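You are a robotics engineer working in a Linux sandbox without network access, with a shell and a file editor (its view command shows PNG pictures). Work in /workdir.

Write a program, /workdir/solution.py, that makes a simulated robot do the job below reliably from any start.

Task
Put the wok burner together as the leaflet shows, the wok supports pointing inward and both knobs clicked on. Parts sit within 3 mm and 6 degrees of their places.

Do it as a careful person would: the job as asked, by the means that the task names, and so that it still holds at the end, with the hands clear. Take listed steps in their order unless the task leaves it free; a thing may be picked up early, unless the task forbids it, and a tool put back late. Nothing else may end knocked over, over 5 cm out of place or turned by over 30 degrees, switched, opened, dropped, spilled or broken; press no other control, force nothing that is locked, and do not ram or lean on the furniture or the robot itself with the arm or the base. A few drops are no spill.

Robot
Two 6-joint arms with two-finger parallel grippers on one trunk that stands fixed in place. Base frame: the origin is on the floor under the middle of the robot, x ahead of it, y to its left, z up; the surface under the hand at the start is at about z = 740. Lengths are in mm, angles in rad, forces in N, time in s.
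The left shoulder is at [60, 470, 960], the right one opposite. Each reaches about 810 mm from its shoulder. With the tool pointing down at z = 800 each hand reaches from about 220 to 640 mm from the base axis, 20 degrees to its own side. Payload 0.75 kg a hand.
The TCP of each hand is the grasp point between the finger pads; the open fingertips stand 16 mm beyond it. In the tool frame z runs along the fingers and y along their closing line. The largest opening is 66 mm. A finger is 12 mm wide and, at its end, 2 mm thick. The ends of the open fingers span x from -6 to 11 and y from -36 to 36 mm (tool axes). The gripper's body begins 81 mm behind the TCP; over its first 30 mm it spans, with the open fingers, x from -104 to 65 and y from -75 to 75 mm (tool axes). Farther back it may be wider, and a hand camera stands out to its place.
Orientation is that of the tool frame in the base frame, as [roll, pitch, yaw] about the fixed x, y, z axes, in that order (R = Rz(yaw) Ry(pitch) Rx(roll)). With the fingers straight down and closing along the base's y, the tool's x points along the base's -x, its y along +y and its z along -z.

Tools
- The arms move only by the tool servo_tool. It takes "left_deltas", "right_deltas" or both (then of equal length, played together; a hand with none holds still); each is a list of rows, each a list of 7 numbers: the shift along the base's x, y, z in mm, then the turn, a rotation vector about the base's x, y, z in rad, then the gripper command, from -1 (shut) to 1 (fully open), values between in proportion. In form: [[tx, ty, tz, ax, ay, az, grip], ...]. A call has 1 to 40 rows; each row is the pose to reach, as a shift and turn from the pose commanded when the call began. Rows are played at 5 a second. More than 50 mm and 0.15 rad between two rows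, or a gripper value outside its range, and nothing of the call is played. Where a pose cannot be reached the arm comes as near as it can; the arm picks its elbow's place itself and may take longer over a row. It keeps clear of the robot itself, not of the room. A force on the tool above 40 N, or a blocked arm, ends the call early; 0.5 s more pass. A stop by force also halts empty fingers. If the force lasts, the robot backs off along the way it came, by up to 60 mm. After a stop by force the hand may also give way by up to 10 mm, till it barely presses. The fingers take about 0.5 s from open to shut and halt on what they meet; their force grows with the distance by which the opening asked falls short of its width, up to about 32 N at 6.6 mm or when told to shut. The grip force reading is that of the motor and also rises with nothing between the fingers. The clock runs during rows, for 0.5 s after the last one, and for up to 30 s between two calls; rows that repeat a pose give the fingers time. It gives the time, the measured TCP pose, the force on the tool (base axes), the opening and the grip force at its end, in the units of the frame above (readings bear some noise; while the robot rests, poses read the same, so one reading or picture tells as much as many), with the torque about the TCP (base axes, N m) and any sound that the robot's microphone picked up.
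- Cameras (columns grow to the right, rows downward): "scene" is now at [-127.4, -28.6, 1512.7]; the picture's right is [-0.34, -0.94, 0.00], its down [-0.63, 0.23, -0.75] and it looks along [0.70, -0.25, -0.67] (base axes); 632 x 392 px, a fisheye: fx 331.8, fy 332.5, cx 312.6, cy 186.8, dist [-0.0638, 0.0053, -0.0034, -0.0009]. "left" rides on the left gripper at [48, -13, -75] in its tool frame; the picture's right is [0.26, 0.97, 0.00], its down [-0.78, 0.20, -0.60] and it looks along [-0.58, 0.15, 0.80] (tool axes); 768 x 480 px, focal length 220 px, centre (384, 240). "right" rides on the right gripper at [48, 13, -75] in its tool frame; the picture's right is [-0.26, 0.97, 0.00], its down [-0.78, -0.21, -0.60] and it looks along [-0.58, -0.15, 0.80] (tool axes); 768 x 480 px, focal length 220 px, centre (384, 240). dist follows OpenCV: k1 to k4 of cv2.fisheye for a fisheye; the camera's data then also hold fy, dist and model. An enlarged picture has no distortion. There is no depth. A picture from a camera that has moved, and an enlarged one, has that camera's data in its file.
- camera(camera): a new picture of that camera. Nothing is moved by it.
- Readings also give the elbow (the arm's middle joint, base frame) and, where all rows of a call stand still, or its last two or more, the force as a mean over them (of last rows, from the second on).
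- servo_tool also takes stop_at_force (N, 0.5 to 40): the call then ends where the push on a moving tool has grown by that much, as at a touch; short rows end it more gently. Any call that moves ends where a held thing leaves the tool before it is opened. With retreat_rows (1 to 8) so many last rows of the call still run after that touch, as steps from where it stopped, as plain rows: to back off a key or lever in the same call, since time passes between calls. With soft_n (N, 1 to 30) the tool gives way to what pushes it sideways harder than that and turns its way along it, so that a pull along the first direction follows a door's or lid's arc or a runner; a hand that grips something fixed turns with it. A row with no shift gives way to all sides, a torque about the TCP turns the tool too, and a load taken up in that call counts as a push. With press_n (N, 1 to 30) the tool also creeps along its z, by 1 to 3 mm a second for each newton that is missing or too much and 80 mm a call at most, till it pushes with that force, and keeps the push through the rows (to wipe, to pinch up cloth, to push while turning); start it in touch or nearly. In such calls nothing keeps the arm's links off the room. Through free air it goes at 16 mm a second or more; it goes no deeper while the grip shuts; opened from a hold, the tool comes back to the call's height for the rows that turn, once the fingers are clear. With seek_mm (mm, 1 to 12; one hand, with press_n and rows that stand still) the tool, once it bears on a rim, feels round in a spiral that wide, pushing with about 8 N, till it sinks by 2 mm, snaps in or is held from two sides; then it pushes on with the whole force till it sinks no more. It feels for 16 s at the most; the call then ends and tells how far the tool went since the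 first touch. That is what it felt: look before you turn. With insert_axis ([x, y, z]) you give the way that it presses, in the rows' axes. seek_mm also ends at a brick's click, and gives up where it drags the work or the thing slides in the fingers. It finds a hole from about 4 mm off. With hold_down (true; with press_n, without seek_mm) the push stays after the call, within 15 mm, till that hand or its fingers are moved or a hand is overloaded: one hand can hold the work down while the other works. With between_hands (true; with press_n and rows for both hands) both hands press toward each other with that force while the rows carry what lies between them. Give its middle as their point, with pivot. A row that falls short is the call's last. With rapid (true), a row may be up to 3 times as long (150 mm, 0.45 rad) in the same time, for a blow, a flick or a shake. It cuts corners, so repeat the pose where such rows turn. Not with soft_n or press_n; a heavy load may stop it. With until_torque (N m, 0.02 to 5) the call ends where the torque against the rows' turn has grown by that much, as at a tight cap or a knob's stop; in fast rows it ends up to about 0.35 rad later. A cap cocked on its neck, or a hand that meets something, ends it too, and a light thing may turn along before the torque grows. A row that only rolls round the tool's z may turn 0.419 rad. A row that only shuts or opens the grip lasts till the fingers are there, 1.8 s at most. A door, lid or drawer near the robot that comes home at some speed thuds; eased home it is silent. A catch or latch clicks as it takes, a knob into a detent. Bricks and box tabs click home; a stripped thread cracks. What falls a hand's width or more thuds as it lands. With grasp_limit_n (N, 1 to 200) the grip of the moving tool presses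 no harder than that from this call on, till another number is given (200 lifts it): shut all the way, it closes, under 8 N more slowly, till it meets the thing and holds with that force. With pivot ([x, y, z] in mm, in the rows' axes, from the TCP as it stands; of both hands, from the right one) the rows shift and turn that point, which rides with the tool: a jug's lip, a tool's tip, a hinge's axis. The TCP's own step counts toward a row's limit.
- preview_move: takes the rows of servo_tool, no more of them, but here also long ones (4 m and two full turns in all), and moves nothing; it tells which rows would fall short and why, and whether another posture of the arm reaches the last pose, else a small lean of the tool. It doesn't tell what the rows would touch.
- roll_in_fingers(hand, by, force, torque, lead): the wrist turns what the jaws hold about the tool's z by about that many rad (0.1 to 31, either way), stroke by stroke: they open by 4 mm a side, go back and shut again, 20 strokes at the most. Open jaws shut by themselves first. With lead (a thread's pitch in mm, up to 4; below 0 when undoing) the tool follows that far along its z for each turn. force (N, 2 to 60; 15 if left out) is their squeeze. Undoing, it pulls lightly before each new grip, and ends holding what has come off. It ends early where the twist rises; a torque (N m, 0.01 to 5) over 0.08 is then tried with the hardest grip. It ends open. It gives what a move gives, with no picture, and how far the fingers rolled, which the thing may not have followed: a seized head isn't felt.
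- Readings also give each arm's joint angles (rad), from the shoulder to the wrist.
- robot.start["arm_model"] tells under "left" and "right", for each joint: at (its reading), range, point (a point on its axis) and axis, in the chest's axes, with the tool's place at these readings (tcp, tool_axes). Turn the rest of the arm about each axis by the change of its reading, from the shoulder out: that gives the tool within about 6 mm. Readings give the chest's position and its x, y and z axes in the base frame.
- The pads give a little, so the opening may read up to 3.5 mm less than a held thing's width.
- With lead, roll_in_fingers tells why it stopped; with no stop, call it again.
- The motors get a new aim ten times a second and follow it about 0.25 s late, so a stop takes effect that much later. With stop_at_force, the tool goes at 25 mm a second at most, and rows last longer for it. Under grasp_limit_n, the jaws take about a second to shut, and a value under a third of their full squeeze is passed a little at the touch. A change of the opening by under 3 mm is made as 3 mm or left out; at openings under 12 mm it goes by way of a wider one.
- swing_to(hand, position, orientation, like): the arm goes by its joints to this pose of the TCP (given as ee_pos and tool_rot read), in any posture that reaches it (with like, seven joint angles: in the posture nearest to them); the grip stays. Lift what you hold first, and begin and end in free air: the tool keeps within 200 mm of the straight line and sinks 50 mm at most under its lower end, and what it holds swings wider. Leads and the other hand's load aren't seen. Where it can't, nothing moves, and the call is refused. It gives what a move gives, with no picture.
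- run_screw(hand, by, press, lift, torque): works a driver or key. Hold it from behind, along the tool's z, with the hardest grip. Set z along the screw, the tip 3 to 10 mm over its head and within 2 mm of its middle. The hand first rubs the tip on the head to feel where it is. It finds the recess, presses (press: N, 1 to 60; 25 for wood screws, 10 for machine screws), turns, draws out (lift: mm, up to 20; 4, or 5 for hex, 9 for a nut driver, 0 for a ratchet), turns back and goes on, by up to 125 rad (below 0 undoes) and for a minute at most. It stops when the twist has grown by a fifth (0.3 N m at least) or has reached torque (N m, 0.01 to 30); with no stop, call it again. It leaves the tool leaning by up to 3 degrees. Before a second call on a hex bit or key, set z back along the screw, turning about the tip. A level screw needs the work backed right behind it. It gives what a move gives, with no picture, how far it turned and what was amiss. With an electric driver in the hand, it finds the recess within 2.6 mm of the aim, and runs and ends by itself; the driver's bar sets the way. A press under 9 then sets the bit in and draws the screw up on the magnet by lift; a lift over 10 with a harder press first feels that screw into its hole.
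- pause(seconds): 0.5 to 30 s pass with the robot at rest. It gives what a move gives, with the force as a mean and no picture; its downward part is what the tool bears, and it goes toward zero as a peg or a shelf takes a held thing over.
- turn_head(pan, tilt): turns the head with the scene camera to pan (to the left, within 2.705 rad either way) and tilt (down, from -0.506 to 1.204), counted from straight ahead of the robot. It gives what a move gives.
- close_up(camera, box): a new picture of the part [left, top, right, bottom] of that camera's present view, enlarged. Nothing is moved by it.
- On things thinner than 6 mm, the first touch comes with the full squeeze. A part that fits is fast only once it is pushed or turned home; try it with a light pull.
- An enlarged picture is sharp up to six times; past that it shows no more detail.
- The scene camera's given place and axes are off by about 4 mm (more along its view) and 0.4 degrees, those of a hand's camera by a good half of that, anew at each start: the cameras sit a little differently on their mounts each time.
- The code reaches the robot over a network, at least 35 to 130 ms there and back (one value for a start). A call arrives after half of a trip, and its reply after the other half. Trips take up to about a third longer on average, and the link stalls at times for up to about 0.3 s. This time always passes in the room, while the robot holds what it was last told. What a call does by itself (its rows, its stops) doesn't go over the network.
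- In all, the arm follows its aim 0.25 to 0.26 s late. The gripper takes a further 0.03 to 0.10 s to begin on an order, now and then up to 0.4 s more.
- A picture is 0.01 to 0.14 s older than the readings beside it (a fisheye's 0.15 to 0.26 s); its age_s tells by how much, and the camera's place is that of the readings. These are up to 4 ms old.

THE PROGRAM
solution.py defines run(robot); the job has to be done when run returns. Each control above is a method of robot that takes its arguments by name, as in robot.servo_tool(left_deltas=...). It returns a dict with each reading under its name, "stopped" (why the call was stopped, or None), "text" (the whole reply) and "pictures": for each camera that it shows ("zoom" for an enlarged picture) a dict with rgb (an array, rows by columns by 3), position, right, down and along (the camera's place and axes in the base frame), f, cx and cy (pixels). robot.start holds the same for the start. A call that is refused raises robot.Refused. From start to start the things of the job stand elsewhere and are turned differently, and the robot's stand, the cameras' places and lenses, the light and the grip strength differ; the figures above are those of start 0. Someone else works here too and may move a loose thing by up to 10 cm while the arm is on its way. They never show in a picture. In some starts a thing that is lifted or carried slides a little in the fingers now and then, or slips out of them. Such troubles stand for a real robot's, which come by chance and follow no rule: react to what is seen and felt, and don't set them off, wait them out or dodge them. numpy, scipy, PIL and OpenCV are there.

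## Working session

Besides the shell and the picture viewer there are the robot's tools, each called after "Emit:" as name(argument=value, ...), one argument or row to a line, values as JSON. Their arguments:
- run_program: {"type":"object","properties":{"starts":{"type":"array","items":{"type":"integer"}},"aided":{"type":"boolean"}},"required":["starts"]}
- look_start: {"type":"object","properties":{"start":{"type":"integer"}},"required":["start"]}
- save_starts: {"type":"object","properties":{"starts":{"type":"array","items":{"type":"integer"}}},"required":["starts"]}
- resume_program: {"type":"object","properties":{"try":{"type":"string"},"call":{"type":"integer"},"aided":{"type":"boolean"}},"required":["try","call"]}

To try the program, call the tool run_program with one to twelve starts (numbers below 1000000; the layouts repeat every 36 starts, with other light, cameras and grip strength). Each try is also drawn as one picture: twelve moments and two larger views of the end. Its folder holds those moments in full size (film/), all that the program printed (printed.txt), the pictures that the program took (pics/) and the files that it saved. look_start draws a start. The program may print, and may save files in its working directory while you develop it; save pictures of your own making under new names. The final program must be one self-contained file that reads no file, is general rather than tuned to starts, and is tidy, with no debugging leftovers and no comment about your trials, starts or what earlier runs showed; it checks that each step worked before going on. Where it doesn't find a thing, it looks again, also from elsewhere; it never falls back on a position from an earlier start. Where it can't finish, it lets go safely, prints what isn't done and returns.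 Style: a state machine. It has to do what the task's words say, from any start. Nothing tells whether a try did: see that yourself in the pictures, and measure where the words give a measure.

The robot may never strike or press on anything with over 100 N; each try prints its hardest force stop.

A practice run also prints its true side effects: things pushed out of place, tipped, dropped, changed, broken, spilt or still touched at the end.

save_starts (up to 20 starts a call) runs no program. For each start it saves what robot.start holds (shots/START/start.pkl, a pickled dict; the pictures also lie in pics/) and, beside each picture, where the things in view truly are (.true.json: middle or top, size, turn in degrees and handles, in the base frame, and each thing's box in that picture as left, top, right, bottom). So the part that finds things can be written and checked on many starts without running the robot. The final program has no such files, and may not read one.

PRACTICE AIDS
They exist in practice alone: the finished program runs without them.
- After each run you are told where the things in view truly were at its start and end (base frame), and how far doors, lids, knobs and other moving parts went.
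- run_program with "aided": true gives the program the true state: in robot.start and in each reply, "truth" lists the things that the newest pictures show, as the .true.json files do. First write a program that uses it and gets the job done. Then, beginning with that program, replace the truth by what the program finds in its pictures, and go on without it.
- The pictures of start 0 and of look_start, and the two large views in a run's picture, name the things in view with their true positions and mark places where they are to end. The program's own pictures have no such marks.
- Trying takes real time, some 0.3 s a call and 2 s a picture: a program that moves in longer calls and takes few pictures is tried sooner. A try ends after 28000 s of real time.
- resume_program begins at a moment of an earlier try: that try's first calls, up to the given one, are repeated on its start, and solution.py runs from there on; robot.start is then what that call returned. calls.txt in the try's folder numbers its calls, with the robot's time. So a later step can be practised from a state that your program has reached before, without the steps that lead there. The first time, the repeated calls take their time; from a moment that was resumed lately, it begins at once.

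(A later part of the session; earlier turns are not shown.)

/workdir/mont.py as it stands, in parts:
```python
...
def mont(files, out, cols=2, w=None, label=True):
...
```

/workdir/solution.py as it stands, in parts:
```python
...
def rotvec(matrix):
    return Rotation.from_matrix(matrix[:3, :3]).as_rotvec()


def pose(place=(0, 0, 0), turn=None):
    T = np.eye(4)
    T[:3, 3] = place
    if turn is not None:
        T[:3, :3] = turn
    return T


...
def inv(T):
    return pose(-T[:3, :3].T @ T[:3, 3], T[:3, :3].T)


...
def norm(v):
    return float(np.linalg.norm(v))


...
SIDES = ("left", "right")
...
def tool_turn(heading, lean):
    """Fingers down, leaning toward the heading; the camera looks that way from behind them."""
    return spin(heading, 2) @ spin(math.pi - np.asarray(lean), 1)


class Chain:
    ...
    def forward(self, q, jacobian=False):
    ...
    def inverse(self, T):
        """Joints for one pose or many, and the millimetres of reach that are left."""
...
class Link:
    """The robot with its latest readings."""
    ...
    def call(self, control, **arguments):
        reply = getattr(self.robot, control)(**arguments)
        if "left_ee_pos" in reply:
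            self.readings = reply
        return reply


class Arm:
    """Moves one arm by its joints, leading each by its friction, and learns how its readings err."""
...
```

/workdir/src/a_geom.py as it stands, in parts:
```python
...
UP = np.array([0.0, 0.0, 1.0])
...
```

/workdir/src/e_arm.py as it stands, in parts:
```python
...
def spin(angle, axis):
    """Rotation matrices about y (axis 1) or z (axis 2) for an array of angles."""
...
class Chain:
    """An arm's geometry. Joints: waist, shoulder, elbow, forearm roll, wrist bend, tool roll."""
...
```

```bash
cd /workdir && python3 -c "
import pickle
L=pickle.load(open('runs/006_start16/log.pkl','rb'))
for l in L[5:9]:
    print(l['tag'],l['cam']); print(l['state'])
"; cat mont.py
```

```text
burner head wide left
{'stopped': None, 'text': "t: 11.6\nleft_ee_pos: [395.5, 180.5, 846.8]\nleft_tool_rot: [-3.108, -0.003, 1.332]\nleft_force: [3.4, -1.4, 4.1]\nleft_torque: [0.24, 0.24, 0.0]\nleft_finger_gap: 65.9\nleft_finger_force: 0.0\nleft_joint angles: [0.707, 0.478, 0.0, 1.625, 0.012, 1.07, -1.108]\nleft_elbow: [205.0, 345.9, 1199.1]\nright_ee_pos: [249.1, -430.8, 1054.0]\nright_tool_rot: [3.135, -0.006, 3.142]\nright_force: [7.4, 2.2, 3.2]\nright_torque: [-0.14, 0.1, -0.03]\nright_finger_gap: 65.9\nright_finger_force: 0.0\nright_joint angles: [0.195, -0.55, 0.0, 2.096, 0.009, 1.599, 0.195]\nright_elbow: [-44.0, -491.0, 1247.1]\nleft joints allow a turn about the tool's z of: [1.92, -4.189]\nchest position: [-0.0, -0.0, 960.1]\nchest axes: [[1.0, 0.0, 0.0], [0.0, 1.0, 0.0], [0.0, 0.0, 1.0]]\nhead pan, tilt: [-0.099, 0.881]", 't': 11.6, 'left_ee_pos': [395.5, 180.5, 846.8], 'left_tool_rot': [-3.108, -0.003, 1.332], 'left_force': [3.4, -1.4, 4.1], 'left_torque': [0.24, 0.24, 0.0], 'left_finger_gap': 65.9, 'left_finger_force':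 0.0, 'left_joint angles': [0.707, 0.478, 0.0, 1.625, 0.012, 1.07, -1.108], 'left_elbow': [205.0, 345.9, 1199.1], 'right_ee_pos': [249.1, -430.8, 1054.0], 'right_tool_rot': [3.135, -0.006, 3.142], 'right_force': [7.4, 2.2, 3.2], 'right_torque': [-0.14, 0.1, -0.03], 'right_finger_gap': 65.9, 'right_finger_force': 0.0, 'right_joint angles': [0.195, -0.55, 0.0, 2.096, 0.009, 1.599, 0.195], 'right_elbow': [-44.0, -491.0, 1247.1], "left joints allow a turn about the tool's z of": [1.92, -4.189], 'chest position': [-0.0, -0.0, 960.1], 'chest axes': [[1.0, 0.0, 0.0], [0.0, 1.0, 0.0], [0.0, 0.0, 1.0]], 'head pan, tilt': [-0.099, 0.881]}
burner head left
{'stopped': None, 'text': "t: 11.6\nleft_ee_pos: [395.5, 180.5, 846.8]\nleft_tool_rot: [-3.108, -0.003, 1.332]\nleft_force: [3.4, -1.4, 4.1]\nleft_torque: [0.24, 0.24, 0.0]\nleft_finger_gap: 65.9\nleft_finger_force: 0.0\nleft_joint angles: [0.707, 0.478, 0.0, 1.625, 0.012, 1.07, -1.108]\nleft_elbow: [205.0, 345.9, 1199.1]\nright_ee_pos: [249.1, -430.8, 1054.0]\nright_tool_rot: [3.135, -0.006, 3.142]\nright_force: [7.4, 2.2, 3.2]\nright_torque: [-0.14, 0.1, -0.03]\nright_finger_gap: 65.9\nright_finger_force: 0.0\nright_joint angles: [0.195, -0.55, 0.0, 2.096, 0.009, 1.599, 0.195]\nright_elbow: [-44.0, -491.0, 1247.1]\nleft joints allow a turn about the tool's z of: [1.92, -4.189]\nchest position: [-0.0, -0.0, 960.1]\nchest axes: [[1.0, 0.0, 0.0], [0.0, 1.0, 0.0], [0.0, 0.0, 1.0]]\nhead pan, tilt: [-0.099, 0.881]", 't': 11.6, 'left_ee_pos': [395.5, 180.5, 846.8], 'left_tool_rot': [-3.108, -0.003, 1.332], 'left_force': [3.4, -1.4, 4.1], 'left_torque': [0.24, 0.24, 0.0], 'left_finger_gap': 65.9, 'left_finger_force': 0.0, 'left_joint angles': [0.707, 0.478, 0.0, 1.625, 0.012, 1.07, -1.108], 'left_elbow': [205.0, 345.9, 1199.1], 'right_ee_pos':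 [249.1, -430.8, 1054.0], 'right_tool_rot': [3.135, -0.006, 3.142], 'right_force': [7.4, 2.2, 3.2], 'right_torque': [-0.14, 0.1, -0.03], 'right_finger_gap': 65.9, 'right_finger_force': 0.0, 'right_joint angles': [0.195, -0.55, 0.0, 2.096, 0.009, 1.599, 0.195], 'right_elbow': [-44.0, -491.0, 1247.1], "left joints allow a turn about the tool's z of": [1.92, -4.189], 'chest position': [-0.0, -0.0, 960.1], 'chest axes': [[1.0, 0.0, 0.0], [0.0, 1.0, 0.0], [0.0, 0.0, 1.0]], 'head pan, tilt': [-0.099, 0.881]}
burner head wide left
{'stopped': None, 'text': "t: 14.6\nleft_ee_pos: [382.8, 181.2, 849.1]\nleft_tool_rot: [-3.135, 0.333, 1.852]\nleft_force: [1.8, -2.5, 4.4]\nleft_torque: [0.16, 0.24, -0.14]\nleft_finger_gap: 65.9\nleft_finger_force: 0.1\nleft_joint angles: [0.635, 0.309, 0.0, 1.946, 0.342, 0.651, -0.904]\nleft_elbow: [179.1, 382.0, 1228.1]\nright_ee_pos: [248.8, -431.2, 1054.1]\nright_tool_rot: [3.133, -0.006, 3.142]\nright_force: [6.2, 1.9, 3.3]\nright_torque: [-0.06, 0.01, -0.07]\nright_finger_gap: 65.9\nright_finger_force: 0.1\nright_joint angles: [0.194, -0.552, 0.0, 2.098, 0.009, 1.599, 0.194]\nright_elbow: [-43.9, -489.9, 1247.0]\nleft joints allow a turn about the tool's z of: [2.094, -3.84]\nchest position: [-0.0, -0.0, 960.1]\nchest axes: [[1.0, 0.0, 0.0], [0.0, 1.0, 0.0], [0.0, 0.0, 1.0]]\nhead pan, tilt: [-0.099, 0.881]", 't': 14.6, 'left_ee_pos': [382.8, 181.2, 849.1], 'left_tool_rot': [-3.135, 0.333, 1.852], 'left_force': [1.8, -2.5, 4.4], 'left_torque': [0.16, 0.24, -0.14], 'left_finger_gap': 65.9, 'left_finger_force': 0.1, 'left_joint angles': [0.635, 0.309, 0.0, 1.946, 0.342, 0.651, -0.904], 'left_elbow': [179.1, 382.0, 1228.1], 'right_ee_pos': [248.8, -431.2, 1054.1], 'right_tool_rot': [3.133, -0.006, 3.142], 'right_force': [6.2, 1.9, 3.3], 'right_torque':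 [-0.06, 0.01, -0.07], 'right_finger_gap': 65.9, 'right_finger_force': 0.1, 'right_joint angles': [0.194, -0.552, 0.0, 2.098, 0.009, 1.599, 0.194], 'right_elbow': [-43.9, -489.9, 1247.0], "left joints allow a turn about the tool's z of": [2.094, -3.84], 'chest position': [-0.0, -0.0, 960.1], 'chest axes': [[1.0, 0.0, 0.0], [0.0, 1.0, 0.0], [0.0, 0.0, 1.0]], 'head pan, tilt': [-0.099, 0.881]}
burner head left
{'stopped': None, 'text': "t: 14.6\nleft_ee_pos: [382.8, 181.2, 849.1]\nleft_tool_rot: [-3.135, 0.333, 1.852]\nleft_force: [1.8, -2.5, 4.4]\nleft_torque: [0.16, 0.24, -0.14]\nleft_finger_gap: 65.9\nleft_finger_force: 0.1\nleft_joint angles: [0.635, 0.309, 0.0, 1.946, 0.342, 0.651, -0.904]\nleft_elbow: [179.1, 382.0, 1228.1]\nright_ee_pos: [248.8, -431.2, 1054.1]\nright_tool_rot: [3.133, -0.006, 3.142]\nright_force: [6.2, 1.9, 3.3]\nright_torque: [-0.06, 0.01, -0.07]\nright_finger_gap: 65.9\nright_finger_force: 0.1\nright_joint angles: [0.194, -0.552, 0.0, 2.098, 0.009, 1.599, 0.194]\nright_elbow: [-43.9, -489.9, 1247.0]\nleft joints allow a turn about the tool's z of: [2.094, -3.84]\nchest position: [-0.0, -0.0, 960.1]\nchest axes: [[1.0, 0.0, 0.0], [0.0, 1.0, 0.0], [0.0, 0.0, 1.0]]\nhead pan, tilt: [-0.099, 0.881]", 't': 14.6, 'left_ee_pos': [382.8, 181.2, 849.1], 'left_tool_rot': [-3.135, 0.333, 1.852], 'left_force': [1.8, -2.5, 4.4], 'left_torque': [0.16, 0.24, -0.14], 'left_finger_gap': 65.9, 'left_finger_force': 0.1, 'left_joint angles': [0.635, 0.309, 0.0, 1.946, 0.342, 0.651, -0.904], 'left_elbow': [179.1, 382.0, 1228.1], 'right_ee_pos': [248.8, -431.2, 1054.1], 'right_tool_rot': [3.133, -0.006, 3.142], 'right_force': [6.2, 1.9, 3.3], 'right_torque': [-0.06, 0.01, -0.07], 'right_finger_gap': 65.9, 'right_finger_force': 0.1, 'right_joint angles': [0.194, -0.552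, 0.0, 2.098, 0.009, 1.599, 0.194], 'right_elbow': [-43.9, -489.9, 1247.0], "left joints allow a turn about the tool's z of": [2.094, -3.84], 'chest position': [-0.0, -0.0, 960.1], 'chest axes': [[1.0, 0.0, 0.0], [0.0, 1.0, 0.0], [0.0, 0.0, 1.0]], 'head pan, tilt': [-0.099, 0.881]}
import sys, cv2, numpy as np
def mont(files, out, cols=2, w=None, label=True):
    ims=[cv2.imread(f) if isinstance(f,str) else f for f in files]
    if w: ims=[cv2.resize(i,(w,int(i.shape[0]*w/i.shape[1])),interpolation=cv2.INTER_AREA if w<i.shape[1] else cv2.INTER_CUBIC) for i in ims]
    H=max(i.shape[0] for i in ims); W=max(i.shape[1] for i in ims)
    rows=(len(ims)+cols-1)//cols
    o=np.zeros((rows*H,cols*W,3),np.uint8)
    for k,i in enumerate(ims):
        y,x=k//cols*H,k%cols*W
        o[y:y+i.shape[0],x:x+i.shape[1]]=i
        if label and isinstance(files[k],str):
            cv2.putText(o,'/'.join(files[k].split('/')[-3:]).replace('/pics','').replace('.png',''),(x+3,y+14),0,0.45,(0,255,255),1)
    cv2.imwrite(out,o)
if __name__=='__main__':
    mont(sys.argv[4:],sys.argv[1],int(sys.argv[2]),int(sys.argv[3]) or None)
```

```bash
cd /workdir && cp exp.py exp_photo.py && cat > exp.py <<'EOF'

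import pickle
np.set_printoptions(precision=2,suppress=True,linewidth=200)
LOG=[]
def run(robot):
    link=Link(robot); A={s:Arm(link,s) for s in SIDES}; rng=np.random.default_rng(1)
    cmd={}
    try:
        for s,k in zip(SIDES,(1,-1)):
            G=pose([300,400*k,1000],tool_turn(0,0))
            q=A[s].chain.inverse(G)[0]
            r=link.call('swing_to',hand=s,position=[300,400*k,1000],orientation=[math.pi,0,math.pi],like=[float(x) for x in np.insert(q,2,0)])
            cmd[s]=G
            print(r['text'][:400] if s=='left' else '')
        print(robot.preview_move(left_deltas=[[10,0,0,0,0,0,1]])['text'])
        def go(qs,tag,rest=0):
            rows={}
            n=1
            for s in SIDES:
                B=A[s].chain.forward(qs[s]); n=max(n,int(max(norm(B[:3,3]-cmd[s][:3,3])/35,norm(rotvec(B@inv(cmd[s])))/0.1))+1)
            for s in SIDES:
                q0=A[s].chain.inverse(cmd[s])[0]; rr=[]
                for k in range(n):
                    B=A[s].chain.forward(q0+(qs[s]-q0)*(k+1)/n); rr.append([*map(float,B[:3,3]-cmd[s][:3,3]),*map(float,rotvec(B@inv(cmd[s]))),1.0])
                rows[s+'_deltas']=rr+[rr[-1]]*rest; cmd[s]=B
            r=link.call('servo_tool',**rows)
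            LOG.append(dict(tag=tag,t=r['t'],cmd={s:qs[s].copy() for s in SIDES},q={s:A[s].joints for s in SIDES},ja={s:r[s+'_joint angles'] for s in SIDES},F={s:r[s+'_force']+r[s+'_torque'] for s in SIDES},stopped=r['stopped'],n=n))
            if r['stopped']: print(r['text'])
        for P,hd,lean in (((300,400,900),-0.3,0),((450,200,900),-0.5,0.2),((620,400,900),0,0.5),((330,250,880),-0.9,0.1)):
            base={s:A[s].chain.inverse(pose([P[0],P[1]*k,P[2]],tool_turn(hd*k,lean)))[0] for s,k in zip(SIDES,(1,-1))}
            go(base,'big'); go(base,'wait'); go(base,'wait',rest=8)
            for sgn in (1,-1,1):
                for k in range(9):
                    base={s:base[s]+sgn*np.array([3,7,6,3,4,3])*1e-3 for s in SIDES}; go(base,'ramp')
                go(base,'wait',rest=4)
            for k in range(8):
                q={s:base[s]+rng.normal(size=6)*0.04 for s in SIDES}; go(q,'rand'); go(q,'wait')
    finally: pickle.dump(LOG,open('log.pkl','wb'))
EOF
cat src/[a-y]_*.py exp.py > solution.py
```

```text
(no output)
```

Emit:
run_program(
  starts=[0,16,9],
  aided=true,
)

```text
start 0: the program ran to its end; ended at 195 s after 199 calls; force stops 0; side effects: none; picture: runs/007_start0/film.png
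truly, at the start (base frame, mm): enamel drip pan middle [580.0, -329.0, 749.0], turned -90.0 degrees; burner head middle [332.0, 133.0, 767.0], turned 15.0 degrees; small flame cap middle [426.0, -544.0, 752.0], turned -106.0 degrees; small flame cap middle [303.0, -438.0, 752.0], turned 82.0 degrees; small flame cap middle [429.0, -325.0, 752.0], turned 56.0 degrees; small flame cap middle [345.0, -287.0, 752.0], turned 47.0 degrees; small flame cap middle [285.0, 10.0, 752.0], turned 23.0 degrees; small flame cap middle [582.0, -549.0, 752.0], turned -107.0 degrees; large flame cap middle [302.0, -364.0, 752.0], turned -17.0 degrees; wind ring middle [512.0, 157.0, 770.0], turned 174.0 degrees; wok support middle [482.0, -468.0, 757.0], turned 119.0 degrees; wok support middle [713.0, -384.0, 757.0], turned -79.0 degrees; wok support middle [700.0, 264.0, 757.0], turned -141.0 degrees; wok support middle [393.0, 356.0, 757.0], turned 103.0 degrees; red valve knob middle [358.0, 268.0, 751.0], turned -78.0 degrees; black valve knob middle [302.0, 342.0, 751.0], turned -91.0 degrees
truly, at the end (base frame, mm): enamel drip pan middle [580.0, -329.0, 749.0], turned -90.0 degrees; burner head middle [332.0, 133.0, 767.0], turned 15.0 degrees; small flame cap middle [426.0, -544.0, 752.0], turned -106.0 degrees; small flame cap middle [303.0, -438.0, 752.0], turned 82.0 degrees; small flame cap middle [429.0, -325.0, 752.0], turned 56.0 degrees; small flame cap middle [345.0, -287.0, 752.0], turned 47.0 degrees; small flame cap middle [285.0, 10.0, 752.0], turned 23.0 degrees; large flame cap middle [302.0, -364.0, 752.0], turned -17.0 degrees; wind ring middle [512.0, 157.0, 770.0], turned 174.0 degrees; wok support middle [482.0, -468.0, 757.0], turned 119.0 degrees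; wok support middle [713.0, -384.0, 757.0], turned -79.0 degrees; wok support middle [700.0, 264.0, 757.0], turned -141.0 degrees; wok support middle [393.0, 356.0, 757.0], turned 103.0 degrees; red valve knob middle [358.0, 268.0, 751.0], turned -78.0 degrees; black valve knob middle [302.0, 342.0, 751.0], turned -91.0 degrees; burner frame middle [440.0, -95.0, 785.0], turned -90.0 degrees
t: 2.0
left_ee_pos: [300.9, 398.9, 994.5]
left_tool_rot: [3.133, -0.024, -3.14]
left_force: [11.2, -4.4, 4.6]
left_torque: [0.11, 0.39, 0.05]
left_finger_gap: 66.0
left_finger_force: 0.0
left_joint angles: [0.288, -0.312, 0.0, 2.117, 0.0, 1.363, 0.29]
left_elbow: [25.9, 480.1, 1264.2]
right_ee_pos: [327.3, -134.7, 1024.6]
right_tool_rot: [-3.131, -0.005, -3.14]
right_force: [0.1, 1.3, 0.7]
right_t

every row is in reach

start 16: the program ran to its end; ended at 191 s after 199 calls; force stops 0; side effects: none; picture: runs/007_start16/film.png
truly, at the start (base frame, mm): enamel drip pan middle [567.0, -321.0, 749.0], turned -90.0 degrees; burner head middle [394.0, 150.0, 767.0], turned -87.0 degrees; small flame cap middle [708.0, -254.0, 752.0], turned -91.0 degrees; small flame cap middle [414.0, -263.0, 752.0], turned -51.0 degrees; small flame cap middle [422.0, -375.0, 752.0], turned -113.0 degrees; small flame cap middle [369.0, -483.0, 752.0], turned 56.0 degrees; small flame cap middle [352.0, -273.0, 752.0], turned 111.0 degrees; small flame cap middle [677.0, -314.0, 752.0], turned -105.0 degrees; large flame cap middle [543.0, -583.0, 752.0], turned -35.0 degrees; wind ring middle [578.0, 155.0, 770.0], turned -105.0 degrees; wok support middle [461.0, -533.0, 757.0], turned 35.0 degrees; wok support middle [740.0, -449.0, 757.0], turned 119.0 degrees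; wok support middle [728.0, 314.0, 757.0], turned -37.0 degrees; wok support middle [484.0, 391.0, 757.0], turned -94.0 degrees; red valve knob middle [411.0, 350.0, 751.0], turned 142.0 degrees; black valve knob middle [583.0, 325.0, 751.0], turned -123.0 degrees
truly, at the end (base frame, mm): enamel drip pan middle [567.0, -321.0, 749.0], turned -90.0 degrees; burner head middle [394.0, 150.0, 767.0], turned -87.0 degrees; small flame cap middle [708.0, -254.0, 752.0], turned -91.0 degrees; small flame cap middle [414.0, -263.0, 752.0], turned -51.0 degrees; small flame cap middle [422.0, -375.0, 752.0], turned -113.0 degrees; small flame cap middle [369.0, -483.0, 752.0], turned 56.0 degrees; small flame cap middle [352.0, -273.0, 752.0], turned 111.0 degrees; small flame cap middle [677.0, -314.0, 752.0], turned -105.0 degrees; large flame cap middle [543.0, -583.0, 752.0], turned -35.0 degrees; wind ring middle [578.0, 155.0, 770.0], turned -105.0 degrees; wok support middle [461.0, -533.0, 757.0], turned 35.0 degrees; wok support middle [740.0, -449.0, 757.0], turned 119.0 degrees; wok support middle [728.0, 314.0, 757.0], turned -37.0 degrees; wok support middle [484.0, 391.0, 757.0], turned -94.0 degrees; red valve knob middle [411.0, 350.0, 751.0], turned 142.0 degrees; black valve knob middle [583.0, 325.0, 751.0], turned -123.0 degrees
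t: 1.6
left_ee_pos: [300.8, 398.9, 995.2]
left_tool_rot: [3.136, -0.021, 3.14]
left_force: [9.4, -3.7, 2.8]
left_torque: [0.1, 0.34, 0.07]
left_finger_gap: 65.9
left_finger_force: 0.2
left_joint angles: [0.288, -0.316, 0.0, 2.117, 0.0, 1.361, 0.284]
left_elbow: [25.1, 480.0, 1263.9]
right_ee_pos: [319.6, -152.6, 1016.6]
right_tool_rot: [-3.135, -0.005, -3.142]
right_force: [3.3, 4.5, 2.9]
right_to

every row is in reach

start 9: the program ran to its end; ended at 184 s after 199 calls; force stops 0; side effects: none; picture: runs/007_start9/film.png
truly, at the start (base frame, mm): enamel drip pan middle [632.0, -242.0, 749.0], turned -100.0 degrees; burner head middle [391.0, 204.0, 767.0], turned -80.0 degrees; small flame cap middle [507.0, -362.0, 752.0], turned 5.0 degrees; small flame cap middle [447.0, -231.0, 752.0], turned 71.0 degrees; small flame cap middle [331.0, -212.0, 752.0], turned -146.0 degrees; small flame cap middle [317.0, -88.0, 752.0], turned 90.0 degrees; small flame cap middle [322.0, 86.0, 752.0], turned -176.0 degrees; small flame cap middle [394.0, -234.0, 752.0], turned -111.0 degrees; large flame cap middle [390.0, -322.0, 752.0], turned -52.0 degrees; wind ring middle [586.0, 263.0, 770.0], turned -86.0 degrees; wok support middle [473.0, -418.0, 757.0], turned 15.0 degrees; wok support middle [620.0, -426.0, 757.0], turned -118.0 degrees; wok support middle [577.0, 486.0, 757.0], turned 94.0 degrees; wok support middle [369.0, 330.0, 757.0], turned -3.0 degrees; red valve knob middle [410.0, 484.0, 751.0], turned 140.0 degrees; black valve knob middle [496.0, 404.0, 751.0], turned 114.0 degrees
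truly, at the end (base frame, mm): enamel drip pan middle [632.0, -242.0, 749.0], turned -100.0 degrees; burner head middle [391.0, 204.0, 767.0], turned -80.0 degrees; small flame cap middle [447.0, -231.0, 752.0], turned 71.0 degrees; small flame cap middle [331.0, -212.0, 752.0], turned -146.0 degrees; small flame cap middle [317.0, -88.0, 752.0], turned 90.0 degrees; small flame cap middle [322.0, 86.0, 752.0], turned -176.0 degrees; small flame cap middle [394.0, -234.0, 752.0], turned -111.0 degrees; large flame cap middle [390.0, -322.0, 752.0], turned -52.0 degrees; wind ring middle [586.0, 263.0, 770.0], turned -86.0 degrees; wok support middle [473.0, -418.0, 757.0], turned 15.0 degrees; wok support middle [620.0, -426.0, 757.0], turned -118.0 degrees; wok support middle [577.0, 486.0, 757.0], turned 94.0 degrees; wok support middle [369.0, 330.0, 757.0], turned -3.0 degrees; red valve knob middle [410.0, 484.0, 751.0], turned 140.0 degrees; black valve knob middle [496.0, 404.0, 751.0], turned 114.0 degrees; burner frame middle [490.0, 5.0, 785.0], turned -90.0 degrees
t: 1.5
left_ee_pos: [300.9, 398.8, 995.1]
left_tool_rot: [3.133, -0.021, 3.14]
left_force: [10.5, -4.6, 3.6]
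left_torque: [0.1, 0.28, -0.04]
left_finger_gap: 66.0
left_finger_force: 0.0
left_joint angles: [0.29, -0.316, 0.0, 2.117, -0.002, 1.361, 0.288]
left_elbow: [25.1, 480.1, 1263.9]
right_ee_pos: [346.3, -72.5, 1011.7]
right_tool_rot: [-3.13, -0.009, -3.14]
right_force: [2.7, 2.3, 1.7]
right_t

every row is in reach
```

```bash
cd /workdir && python3 -c "import matplotlib; print(matplotlib.__version__)"; cat > an4.py <<'EOF'
import pickle,numpy as np,sys
np.set_printoptions(precision=1,suppress=True,linewidth=220,formatter={'float':lambda x:'%6.1f'%x})
L=pickle.load(open(sys.argv[1],'rb'))
s=sys.argv[2]
prev=None
for l in L[int(sys.argv[3]):int(sys.argv[4])]:
    d=(l['cmd'][s]-l['q'][s])*1e3
    mv=(l['q'][s]-prev)*1e3 if prev is not None else d*0
    print('%5s %6.1f'%(l['tag'],l['t']),d,mv,np.array(l['F'][s][:3]))
    prev=l['q'][s]
EOF
python3 an4.py runs/007_start16/log.pkl left 0 98
```

```text
  big    4.6 [  -5.0    3.7    5.5   -0.8  -14.2    3.8] [  -0.0    0.0    0.0   -0.0   -0.0    0.0] [   2.0    0.3    5.7]
 wait    5.4 [  -4.2    1.0    3.4   -0.8  -11.4    4.7] [  -0.8    2.7    2.1    0.0   -2.8   -0.9] [   0.5   -0.2    6.2]
 wait    7.8 [  -5.0    0.1    2.6    0.5  -11.8    1.1] [   0.9    0.8    0.8   -1.4    0.4    3.6] [  -0.9   -0.5    5.1]
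 ramp    8.6 [  -1.0   -1.5    2.3   -1.7   -2.8    3.0] [  -1.1    8.6    6.3    5.3   -5.0    1.0] [   1.6    0.8    4.9]
 ramp    9.4 [   1.6    3.0    1.9   -3.7    3.3    6.4] [   0.4    2.5    6.5    5.0   -2.1   -0.3] [   0.7   -1.2    3.5]
 ramp   10.2 [   2.6    3.9    0.1    2.4    5.1    6.6] [   2.0    6.1    7.7   -3.1    2.3    2.8] [   0.7   -0.3    3.3]
 ramp   11.0 [   3.5    0.3    3.9    1.9    4.9    1.5] [   2.1   10.6    2.2    3.5    4.1    8.1] [   1.8   -1.4    3.3]
 ramp   11.8 [   1.8   -0.6    2.6    3.8    6.3    0.4] [   4.7    8.0    7.3    1.1    2.7    4.1] [   0.2   -1.6    3.1]
 ramp   12.6 [  -1.7    2.9   -0.3    4.2    5.8   -1.7] [   6.5    3.5    8.9    2.6    4.5    5.1] [   2.2   -2.5    4.3]
 ramp   13.4 [   0.0    0.4    2.9    5.0    6.1    1.2] [   1.3    9.5    2.8    2.1    3.6    0.1] [   2.0   -1.3    2.7]
 ramp   14.2 [   3.3   -1.1    4.8   -2.2    4.1    3.0] [  -0.3    8.5    4.1   10.2    6.1    1.2] [   2.6    0.3    3.6]
 ramp   15.0 [   5.4   -0.9    4.8    1.7    2.9    2.7] [   0.9    6.8    6.0   -0.9    5.2    3.3] [   1.5   -1.2    4.6]
 wait   16.6 [   4.8   -0.6    3.1    1.5    3.4    2.2] [   0.6   -0.3    1.7    0.2   -0.5    0.5] [   0.9   -1.2    4.0]
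 ramp   17.7 [   0.0   -9.2   -1.9    0.3   -2.1   -4.5] [   1.8    1.6   -1.1   -1.8    1.5    3.7] [  -4.4   -0.8   -1.0]
 ramp   18.5 [   3.2  -14.3   -8.0   -1.2   -6.2    6.7] [  -6.2   -2.0    0.1   -1.6    0.1  -14.2] [  -2.0    1.0   -2.2]
 ramp   19.3 [   0.5  -21.3   -5.7   -3.6   -8.4    3.7] [  -0.3    0.1   -8.3   -0.5   -1.8   -0.0] [  -1.2    2.1   -4.9]
 ramp   20.2 [  -2.7  -23.4   -8.8    0.9   -8.5   -3.5] [   0.2   -5.0   -2.9   -7.6   -3.9    4.2] [  -1.2    0.1   -6.4]
 ramp   21.0 [  -2.8  -21.1  -14.1    0.4   -1.5   -5.0] [  -2.9   -9.3   -0.7   -2.5  -10.9   -1.6] [   0.9    1.6   -5.2]
 ramp   21.8 [   1.3  -27.6   -7.6   -2.2   -4.6   -0.1] [  -7.1   -0.5  -12.5   -0.3   -0.9   -7.9] [  -0.2    0.5   -6.1]
 ramp   22.5 [  -1.7  -25.8  -10.4   -1.1   -4.6   -5.4] [   0.0   -8.7   -3.3   -4.1   -3.9    2.3] [  -0.5    0.0   -8.1]
 ramp   23.3 [  -2.6  -20.4  -11.2   -2.6   -5.3    1.9] [  -2.1  -12.4   -5.2   -1.5   -3.3  -10.3] [   1.6    1.0   -6.0]
 ramp   24.2 [  -5.3  -22.2   -8.9    1.0  -10.9   -2.4] [  -0.3   -5.2   -8.3   -6.6    1.6    1.3] [   0.6    1.0   -8.1]
 wait   25.8 [  -4.8  -21.0   -8.8    1.1   -8.2   -3.0] [  -0.5   -1.2   -0.1   -0.1   -2.7    0.6] [   2.0    0.5   -6.9]
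 ramp   26.8 [  -1.7  -14.2   -2.6    2.8   -3.2   -0.2] [  -0.1    0.2   -0.2    1.2   -1.0    0.2] [   9.5   -3.2   -1.7]
 ramp   27.6 [  -0.7   -6.7   -1.7    2.7    0.5   -4.4] [   1.9   -0.5    5.2    3.2    0.3    7.2] [   7.0   -2.4    1.2]
 ramp   28.6 [   2.2   -1.1    1.2    0.6   -0.9    1.2] [   0.2    1.4    3.1    5.1    5.4   -2.6] [   1.9   -0.8    2.8]
 ramp   29.4 [   2.9    3.7    1.2   -0.6    2.4    2.2] [   2.3    2.2    6.0    4.2    0.7    2.0] [   1.0   -1.6    3.4]
 ramp   30.2 [   3.1   -0.3    1.0    1.6    6.6    3.9] [   2.7   11.0    6.2    0.8   -0.2    1.2] [   1.6   -1.1    3.2]
 ramp   31.0 [   2.2    1.3   -1.2    3.6    8.2    4.6] [   3.9    5.4    8.2    1.0    2.4    2.3] [   0.3   -1.7    4.6]
 ramp   31.8 [   2.6   -0.1    1.6    4.6    6.9   -1.0] [   2.7    8.4    3.2    2.0    5.3    8.6] [   0.3   -0.2    3.7]
 ramp   32.6 [   6.2   -2.0    3.3    4.5    7.2    4.4] [  -0.6    8.9    4.2    3.2    3.8   -2.4] [   0.8   -1.3    3.4]
 ramp   33.5 [  -0.8    1.5    1.9    7.4    7.3   -2.4] [  10.0    3.6    7.4    0.1    3.9    9.8] [   1.2   -1.5    3.1]
 wait   35.1 [  -1.5    1.4    0.9    3.5    3.5   -1.1] [   0.7    0.0    1.0    3.9    3.8   -1.3] [   0.4    0.2    2.0]
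 rand   35.9 [  -2.8    2.7    7.2   -3.1    1.8   -4.8] [  15.1   31.5    6.9  -45.6   37.9   21.6] [   1.4   -0.8    3.3]
 wait   36.7 [  -4.6    0.4    5.2   -1.2   -0.9   -5.4] [   1.8    2.3    2.0   -1.9    2.8    0.6] [   2.3   -1.5    2.3]
 rand   37.7 [  -3.9  -24.7   -9.6    4.1   -9.2   -4.8] [ -43.9  -14.2  -17.7   70.7  -26.4  -30.1] [  -0.1    1.4   -7.0]
 wait   38.5 [  -4.5  -24.9   -6.7    4.2  -11.0   -5.4] [   0.5    0.2   -3.0   -0.0    1.8    0.6] [   0.0    1.9   -6.1]
 rand   39.5 [  -8.0  -22.4    4.5   -1.1   -0.7   -3.4] [ -75.4  -71.6    1.2  -35.6   -3.3   18.4] [  10.2   -2.5   -2.8]
 wait   40.3 [  -7.1  -21.5    3.2   -1.0   -0.3   -2.5] [  -1.0   -0.9    1.3   -0.1   -0.4   -0.9] [  10.0   -3.5   -2.5]
 rand   41.4 [   0.9   -9.4   -9.8    5.9    0.5   -7.0] [  79.9   -2.4   26.7   14.3  -58.5  -31.5] [   9.5   -3.9    0.1]
 wait   42.1 [  -1.5  -10.4   -9.4    4.8    0.0   -5.7] [   2.3    1.0   -0.5    1.2    0.5   -1.3] [   9.1   -4.3   -0.4]
 rand   43.1 [   4.8   11.5   -6.5   -1.4    9.6   -1.2] [  38.0   79.7    3.2  -30.9   68.8    2.8] [   0.6   -1.4    3.0]
 wait   43.9 [   3.8    7.8   -5.8    0.7    6.5   -2.3] [   1.0    3.7   -0.6   -2.1    3.0    1.1] [  -0.1   -0.6    3.1]
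 rand   44.7 [   2.9  -14.6  -17.4   -4.9  -10.6    7.4] [ -20.7   -2.3  -40.5   -5.9   -4.2   -8.3] [  -1.3    0.5   -5.5]
 wait   45.5 [   4.8  -14.9  -15.1   -4.5   -8.5    9.0] [  -1.9    0.3   -2.3   -0.4   -2.1   -1.6] [   1.0   -0.1   -7.0]
 rand   46.5 [  -2.3    2.4   -3.1    4.6   -6.7   -5.5] [ -27.5    1.9   37.4   71.1  -23.6  -26.1] [   4.2   -0.5    3.4]
 wait   47.3 [  -2.5    2.8   -4.0    4.5   -6.2   -5.6] [   0.2   -0.4    0.9    0.1   -0.5    0.1] [   4.5   -0.4    3.4]
 rand   48.3 [   3.8    2.3  -19.4   -3.2    7.7    5.3] [  61.5   -2.4  -20.3  -28.1   17.8   67.0] [  -7.4    0.6   -4.0]
 wait   49.3 [   2.4    1.0  -13.7   -1.5    4.3    1.0] [   1.4    1.3   -5.6   -1.8    3.4    4.4] [  -8.2    1.4   -2.9]
  big   51.7 [  -6.2    2.8  -22.8    1.8   -7.0  -11.2] [-385.1  464.4 -736.8   -2.1  -80.0 -179.1] [ -10.8    8.2    0.5]
 wait   52.5 [  -5.8    0.7  -18.6    1.4   -7.1  -10.7] [  -0.4    2.1   -4.1    0.3    0.1   -0.6] [  -9.8    8.4    0.6]
 wait   54.9 [  -3.9   -0.6  -17.1   -0.3   -6.5   -7.8] [  -1.9    1.3   -1.5    1.8   -0.6   -2.9] [  -8.1    6.4    1.6]
 ramp   55.7 [  -1.4    1.5  -12.2    0.6    3.3   -6.0] [   0.5    4.9    1.1    2.0   -5.8    1.2] [  -4.0    2.8    2.3]
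 ramp   56.5 [   1.7   -0.4   -6.0    2.8    1.9   -1.3] [  -0.2    8.9   -0.2    0.8    5.4   -1.7] [  -0.7   -0.2    1.9]
 ramp   57.3 [   4.6   -0.7   -5.5   -0.4    6.0    1.6] [   0.1    7.3    5.5    6.3   -0.1    0.2] [  -1.7    1.9    2.4]
 ramp   58.1 [   0.9   -3.1    0.0   -0.3    5.7   -2.4] [   6.8    9.4    0.4    2.8    4.3    7.0] [   1.3   -0.8    3.7]
 ramp   58.9 [  -0.1   -3.5   -1.3    3.6    2.5   -4.9] [   4.0    7.4    7.4   -0.9    7.2    5.4] [  -3.2    1.5    0.9]
 ramp   59.7 [   1.6   -1.9   -2.0    0.4    2.0   -1.5] [   1.2    5.4    6.7    6.3    4.5   -0.3] [   2.3   -1.8    5.4]
 ramp   60.5 [   0.7   -2.6    0.5    1.6    5.3   -3.3] [   3.9    7.8    3.5    1.8    0.7    4.8] [   0.7   -2.2    3.2]
 ramp   61.2 [   0.5   -4.4    0.3   -0.1    3.0   -3.1] [   3.3    8.8    6.2    4.6    6.3    2.8] [  -0.9   -0.2    2.4]
 ramp   62.2 [   1.0   -6.1    0.8    1.4    1.1   -1.9] [   2.4    8.7    5.5    1.5    5.9    1.8] [  -2.6    1.1    3.0]
 wait   63.8 [   0.9   -5.8   -0.8    1.4    2.4   -1.9] [   0.1   -0.3    1.6    0.0   -1.4    0.0] [  -2.7    1.4    2.6]
 ramp   64.6 [  -2.1  -13.4   -6.0   -1.9    0.1   -4.7] [   0.0    0.5   -0.9    0.2   -1.7   -0.2] [   2.1   -2.3    2.1]
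 ramp   65.4 [  -5.3  -19.8  -11.7   -0.3   -2.4   -9.4] [   0.2   -0.5   -0.3   -4.5   -1.5    1.7] [  -6.6    4.8   -1.9]
 ramp   66.2 [  -4.3  -27.1   -8.2   -0.9   -5.5   -8.7] [  -4.1    0.3   -9.5   -2.4   -0.8   -3.7] [  -4.7    4.2   -3.2]
 ramp   67.0 [  -3.5  -34.0   -7.0   -0.1   -5.8   -1.1] [  -3.8   -0.1   -7.2   -3.9   -3.7  -10.7] [  -0.8    1.3   -2.8]
 ramp   67.8 [  -1.3  -40.4   -7.0   -2.4   -4.4   -1.1] [  -5.2   -0.6   -6.0   -0.7   -5.4   -2.9] [  -2.5    1.9   -5.5]
 ramp   68.7 [  -0.3  -44.6   -8.8   -4.6   -4.3   -2.6] [  -4.0   -2.8   -4.2   -0.9   -4.1   -1.6] [   1.1    0.2   -5.0]
 ramp   69.5 [   0.3  -46.3   -9.1   -7.1   -4.4    4.7] [  -3.6   -5.3   -5.7   -0.5   -3.9  -10.3] [  -0.7    0.6   -7.0]
 ramp   70.4 [  -0.5  -41.3   -9.3   -3.5   -0.6    3.9] [  -2.2  -12.0   -5.9   -6.6   -7.8   -2.2] [   4.9   -2.8   -4.8]
 ramp   71.3 [  -2.0  -43.9  -11.0    1.1   -2.3    0.9] [  -1.6   -4.4   -4.2   -7.6   -2.2    0.0] [   1.2   -1.0   -5.6]
 wait   72.9 [  -2.0  -43.4  -10.2    2.0   -1.6    0.3] [  -0.0   -0.5   -0.8   -0.9   -0.8    0.6] [   1.6   -0.8   -5.8]
 ramp   74.0 [   1.7  -36.1   -3.9    0.4    1.5   -2.2] [  -0.7   -0.3   -0.3    4.6    1.0    5.6] [  -0.8    0.2   -4.6]
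 ramp   74.8 [   3.8  -29.7    2.3    3.1    1.8   -1.0] [   0.9    0.6   -0.2    0.3    3.7    1.7] [   8.3   -7.9   -0.3]
 ramp   75.6 [   4.9  -22.2    5.4    3.8    3.0   -0.5] [   1.9   -0.5    2.9    2.3    2.8    2.5] [   5.1   -4.3    0.5]
 ramp   76.4 [   4.1  -15.5   -0.1    2.2    4.3   -1.5] [   3.8    0.3   11.4    4.5    2.7    4.0] [   5.1   -3.8    0.7]
 ramp   77.3 [   4.8   -7.5   -4.3   -0.7    4.9    5.6] [   2.3   -1.0   10.2    5.9    3.4   -4.1] [  -0.3   -1.1    2.3]
 ramp   78.1 [   3.7   -2.3   -1.7    0.1   -2.1    5.5] [   4.1    1.9    3.4    2.2   11.0    3.1] [  -1.4   -0.2    0.9]
 ramp   79.0 [   2.8   -4.5   -0.6    0.4    1.9    4.3] [   3.9    9.2    4.9    2.7    0.0    4.2] [   0.8   -3.1    3.7]
 ramp   79.9 [  -0.4   -5.8    2.1    4.4    1.7    0.4] [   6.2    8.3    3.3   -1.0    4.1    6.9] [  -1.7    0.1    3.4]
 ramp   80.8 [   2.3   -3.1    3.0    1.3   -2.2   -0.7] [   0.3    4.3    5.1    6.1    8.0    4.1] [  -1.4    0.1    3.2]
 wait   82.4 [   1.5   -5.0    2.9    1.6   -3.1   -1.7] [   0.8    1.9    0.2   -0.3    0.9    1.0] [  -1.6   -0.4    2.2]
 rand   83.2 [  -4.0   -2.9  -13.0    3.1   -8.9   -0.7] [  -0.0   -0.8  -41.1   11.8  -20.3   33.4] [ -10.4    7.2    1.2]
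 wait   83.9 [  -4.3   -3.9  -10.9    3.2   -6.9   -2.8] [   0.2    1.0   -2.1   -0.1   -1.9    2.2] [  -9.1    6.2    0.6]
 rand   84.9 [   3.7   -9.7    4.3   -6.2    1.3    4.6] [  67.7    0.1   14.2    1.9   10.2   -7.9] [   2.8   -1.8    2.2]
 wait   85.7 [   2.2  -10.2    4.1   -3.5    0.2    1.6] [   1.5    0.4    0.2   -2.7    1.1    3.1] [   3.0   -2.1    2.7]
 rand   86.8 [  -6.4  -45.1    0.4    3.1   -7.1   -9.7] [  -0.6  -21.6  -67.4   12.2  116.8  -62.9] [  -0.7    1.4   -7.1]
 wait   87.6 [  -6.3  -44.8    1.7    3.2   -8.8   -9.7] [  -0.1   -0.3   -1.4   -0.1    1.7    0.1] [  -1.0    0.4   -7.4]
 rand   88.8 [  -4.6    0.4   -0.7   -4.8   -7.5    1.3] [ -78.9   26.9   94.0  -50.5 -116.0   -9.0] [   2.9   -1.5    5.0]
 wait   89.6 [  -4.4   -1.4   -1.1   -2.1   -7.0    0.0] [  -0.2    1.8    0.4   -2.7   -0.5    1.3] [   1.3   -0.7    5.0]
 rand   90.4 [  -1.8  -28.2   -5.8    9.1    7.4   -6.5] [  34.0   -1.2    2.6   39.6    9.7   -1.9] [   3.3   -2.2   -2.9]
 wait   91.2 [  -2.7  -27.7   -5.5    6.8    6.4   -6.2] [   0.9   -0.5   -0.3    2.3    1.0   -0.3] [   2.9   -2.3   -2.9]
 rand   92.4 [  -1.9   -4.6  -18.4   -1.7    4.5    8.7] [ -68.2    0.1  -63.5   -8.6   26.5   22.0] [ -10.1    8.3   -1.8]
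 wait   93.2 [  -1.4   -4.1  -18.9   -1.6    6.8    4.3] [  -0.5   -0.5    0.5   -0.1   -2.3    4.4] [ -10.0    7.0   -0.1]
 rand   94.2 [   4.7  -17.4    3.9    3.6   -0.8    2.6] [  17.2    1.9   59.8   -0.9  -29.5   18.2] [   6.1   -4.9    1.7]
 wait   95.0 [   3.9  -17.4    0.4    3.8    0.7    1.8] [   0.8   -0.0    3.5   -0.1   -1.5    0.8] [   5.7   -5.4    2.6]
 rand   96.0 [   3.0   -4.8  -19.8    5.2    7.9   -6.3] [  44.3   -1.1  -14.2  109.1   29.2  -44.4] [ -11.2    7.3   -0.9]
 wait   96.8 [   2.2   -5.6  -16.4    3.0    4.6   -2.4] [   0.8    0.8   -3.4    2.1    3.3   -3.9] [ -10.9    6.5   -0.5]Traceback (most recent call last):
  File "<string>", line 1, in <module>
    import matplotlib; print(matplotlib.__version__)
    ^^^^^^^^^^^^^^^^^
ModuleNotFoundError: No module named 'matplotlib'
```

```bash
cd /workdir && cat > an5.py <<'EOF'
from dev import *
from scipy.optimize import least_squares
st=pickle.load(open('shots/0/start.pkl','rb'))
def loads(ch,q):
    waist=spin(q[0],2); fore=waist@spin(q[1]+q[2],1); rolled=fore@spin(q[3],2); R=rolled@spin(q[4],1)@spin(q[5],2)
    u=waist@spin(q[1]+ch.crook,1)[:,2]; f=fore[:,2]; h=R[:,2]; cx=R[:,0]
    axes=np.array([UP, waist[:, 1], waist[:, 1], fore[:, 2], rolled[:, 1], R[:, 2]])
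    t=lambda v:axes@np.cross(v,-UP)
    return np.array([t(u)*[0,1,0,0,0,0],t(f)*[0,1,1,0,0,0],t(h)*[0,1,1,1,1,0],t(cx)])
for run_ in ('007_start0','007_start9','007_start16'):
  L=pickle.load(open(f'runs/{run_}/log.pkl','rb'))
  for s in SIDES:
    ch=Chain(st,s)
    C=np.array([l['cmd'][s] for l in L]); Q=np.array([np.array(l['ja'][s])[[0,1,3,4,5,6]] for l in L]); Q2=np.array([l['q'][s] for l in L])
    G=np.array([loads(ch,q) for q in Q])
    print(run_,s,'ik-vs-read',((Q2-Q)*1e3).mean(0),((Q2-Q)*1e3).std(0))
    m=[i for i in range(1,len(L)) if L[i]['tag']!='wait']
    for j in range(6):
        def res(p):
            tau=G[:,:,j]@np.array([1.0*p[4],p[5],p[6],0])
            fr=p[1]+p[2]*np.abs(tau); mid=C[:,j]*1e3+p[0]+p[3]*tau
            pred=np.clip(np.r_[Q[0,j],Q[:-1,j]]*1e3,mid-fr,mid+fr)
            return (pred-Q[:,j]*1e3)[m]
        w={1:[1,.6,.15],2:[0,1,.25]}.get(j,[0,0,1])
        r=least_squares(lambda p:res(np.r_[p,w]),[0,4,2 if j in(1,2) else 0,0],loss='soft_l1',f_scale=3)
        extra=''
        if j in (1,2):
            r2=least_squares(lambda p:res(np.r_[p[:4],1,p[4],p[5]] if j==1 else np.r_[p[:4],0,1,p[5]]),np.r_[r.x,w[1:]],loss='soft_l1',f_scale=3); extra=(r2.x,r2.fun.std().round(2))
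        print('   ',j,'off,f0,f1,sag',r.x,'rms %.1f'%r.fun.std(),extra)
EOF
python3 an5.py
```

```text
007_start0 left ik-vs-read [-828.36   -0.11    0.1    89.98   -0.66  -12.08] [439.6    0.72   0.93 119.26   1.04 366.22]
    0 off,f0,f1,sag [721.25 725.25   0.     0.  ] rms 70.6 
    1 off,f0,f1,sag [ 1.27  8.88 10.13 20.11] rms 1.9 (array([-1.43,  7.5 ,  8.86, 17.52,  0.93,  0.33]), np.float64(1.89))
    2 off,f0,f1,sag [ 3.18 10.93 -4.13  2.31] rms 2.9 (array([ 4.73,  8.08, -0.53,  0.32,  1.  ,  4.05]), np.float64(2.86))
    3 off,f0,f1,sag [-123.23  182.6    17.21  -17.31] rms 28.9 
    4 off,f0,f1,sag [ 1.31  5.62 -1.1  -0.08] rms 2.9 
    5 off,f0,f1,sag [-115.58  683.41    0.      0.  ] rms 44.8 
007_start0 right ik-vs-read [-0.24 -0.81  0.42  0.06 -0.35  0.42] [0.77 0.75 0.94 1.04 1.1  1.31]
    0 off,f0,f1,sag [-0.18  3.02  0.    0.  ] rms 2.0 
    1 off,f0,f1,sag [ 3.13 10.    8.17 17.88] rms 2.1 (array([-7.57,  5.26,  5.98, 13.13,  1.97,  0.46]), np.float64(2.01))
    2 off,f0,f1,sag [0.14 6.6  1.78 6.97] rms 2.7 (array([-13.04,   6.53,   1.91,  23.52,  10.78,  -0.14]), np.float64(2.68))
    3 off,f0,f1,sag [-0.43  1.17 29.26  8.87] rms 2.9 
    4 off,f0,f1,sag [-0.22  5.82 -5.34  4.2 ] rms 2.9 
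    5 off,f0,f1,sag [-1.4   3.38  0.    0.  ] rms 3.8 
007_start9 left ik-vs-read [-828.7    -0.07    0.59   89.2    -1.32  -11.36] [438.99   0.78   0.88 119.43   1.05 366.69]
    0 off,f0,f1,sag [721.25 725.25   0.     0.  ] rms 70.4 
    1 off,f0,f1,sag [ 1.63  8.55  9.51 19.62] rms 1.9 (array([10.97, 13.01, 10.37, 21.31, -0.02,  0.18]), np.float64(1.82))
    2 off,f0,f1,sag [2.54 7.25 0.5  3.05] rms 2.2 (array([ 4.73,  7.69, -0.02,  0.31,  1.  ,  5.01]), np.float64(2.23))
    3 off,f0,f1,sag [-119.18  181.31   19.97  -20.04] rms 28.4 
    4 off,f0,f1,sag [ 0.83  4.25 -2.98  4.65] rms 2.8 
    5 off,f0,f1,sag [-111.62  681.81    0.      0.  ] rms 45.4 
007_start9 right ik-vs-read [ 0.2  -0.36  0.25  0.1  -0.56  0.91] [0.76 0.74 0.97 1.06 1.14 1.39]
    0 off,f0,f1,sag [0.16 2.75 0.   0.  ] rms 2.0 
    1 off,f0,f1,sag [ 1.32 11.14  8.5  19.01] rms 1.8 (array([10.75, 15.36,  7.95, 17.82, -0.  ,  0.42]), np.float64(1.82))
    2 off,f0,f1,sag [-5.76  5.    4.02 14.8 ] rms 2.8 (array([-11.38,   3.33,   6.09,  21.89,   8.03,   0.07]), np.float64(2.77))
    3 off,f0,f1,sag [ 0.58  2.58 -0.36 25.56] rms 2.6 
    4 off,f0,f1,sag [1.27 3.22 5.22 0.8 ] rms 3.3 
    5 off,f0,f1,sag [-0.22  2.06  0.    0.  ] rms 3.3 
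007_start16 left ik-vs-read [-828.82   -0.44    0.62   90.29   -0.89  -11.9 ] [439.88   0.75   0.82 120.62   1.   366.58]
    0 off,f0,f1,sag [721.25 725.25   0.     0.  ] rms 71.0 
    1 off,f0,f1,sag [ 1.92  5.35 13.43 18.84] rms 2.2 (array([-2.96,  2.15, 17.1 , 24.44,  0.64, -0.31]), np.float64(2.14))
    2 off,f0,f1,sag [-5.65  5.81  0.   11.82] rms 3.7 (array([-4.9 ,  5.75,  0.07, 10.88,  1.67,  0.3 ]), np.float64(3.73))
    3 off,f0,f1,sag [    3.19    -4.05   458.38 -3266.74] rms 11.4 
    4 off,f0,f1,sag [ 1.29  4.98 -5.01  3.02] rms 3.3 
    5 off,f0,f1,sag [-112.27  682.04    0.      0.  ] rms 44.3 
007_start16 right ik-vs-read [-0.07 -0.05  0.36  0.04 -1.11  0.77] [0.7  0.77 0.95 1.06 1.06 1.37]
    0 off,f0,f1,sag [0.14 3.37 0.   0.  ] rms 2.3 
    1 off,f0,f1,sag [-0.9   4.15 13.61 21.78] rms 2.4 (array([-11.93,  -2.81,  10.67,  17.03,   1.68,   0.37]), np.float64(2.38))
    2 off,f0,f1,sag [10.18 11.45 -5.72 -5.93] rms 3.7 (array([10.84, 11.9 , -6.3 , -6.76,  1.  ,  0.19]), np.float64(3.68))
    3 off,f0,f1,sag [ -0.73   2.62 -12.94  23.53] rms 2.7 
    4 off,f0,f1,sag [0.99 3.63 1.84 0.94] rms 3.3 
    5 off,f0,f1,sag [-0.59  3.16  0.    0.  ] rms 4.0 
```

```bash
cd /workdir && cat >> dev.py <<'EOF'
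def loadlog(run):
    L=pickle.load(open(f'/workdir/runs/{run}/log.pkl','rb'))
    for l in L:
        if 'pic' in l: l['pic']['rgb']=cv2.imdecode(l['pic']['rgb'],1)
    return L
EOF
cat > t1.py <<'EOF'
from dev import *
L=loadlog('006_start0')
for n,f in (('burner head','head'),('wok support','sup'),('enamel drip pan','pan'),('wind ring','ring')):
    ims=[l['pic']['rgb'][:,:,::-1] for l in L if l['tag']==n and l['cam']!='scene']
    mont(ims[:6],f'v/{f}.png',3,560)
ims=[l['pic']['rgb'][:,:,::-1] for l in L if l['tag'] in('red valve knob','black valve knob','large flame cap','small flame cap')]
mont(ims[::2][:12],'v/small.png',4,420)
EOF
python3 t1.py
```

```text
(no output)
```

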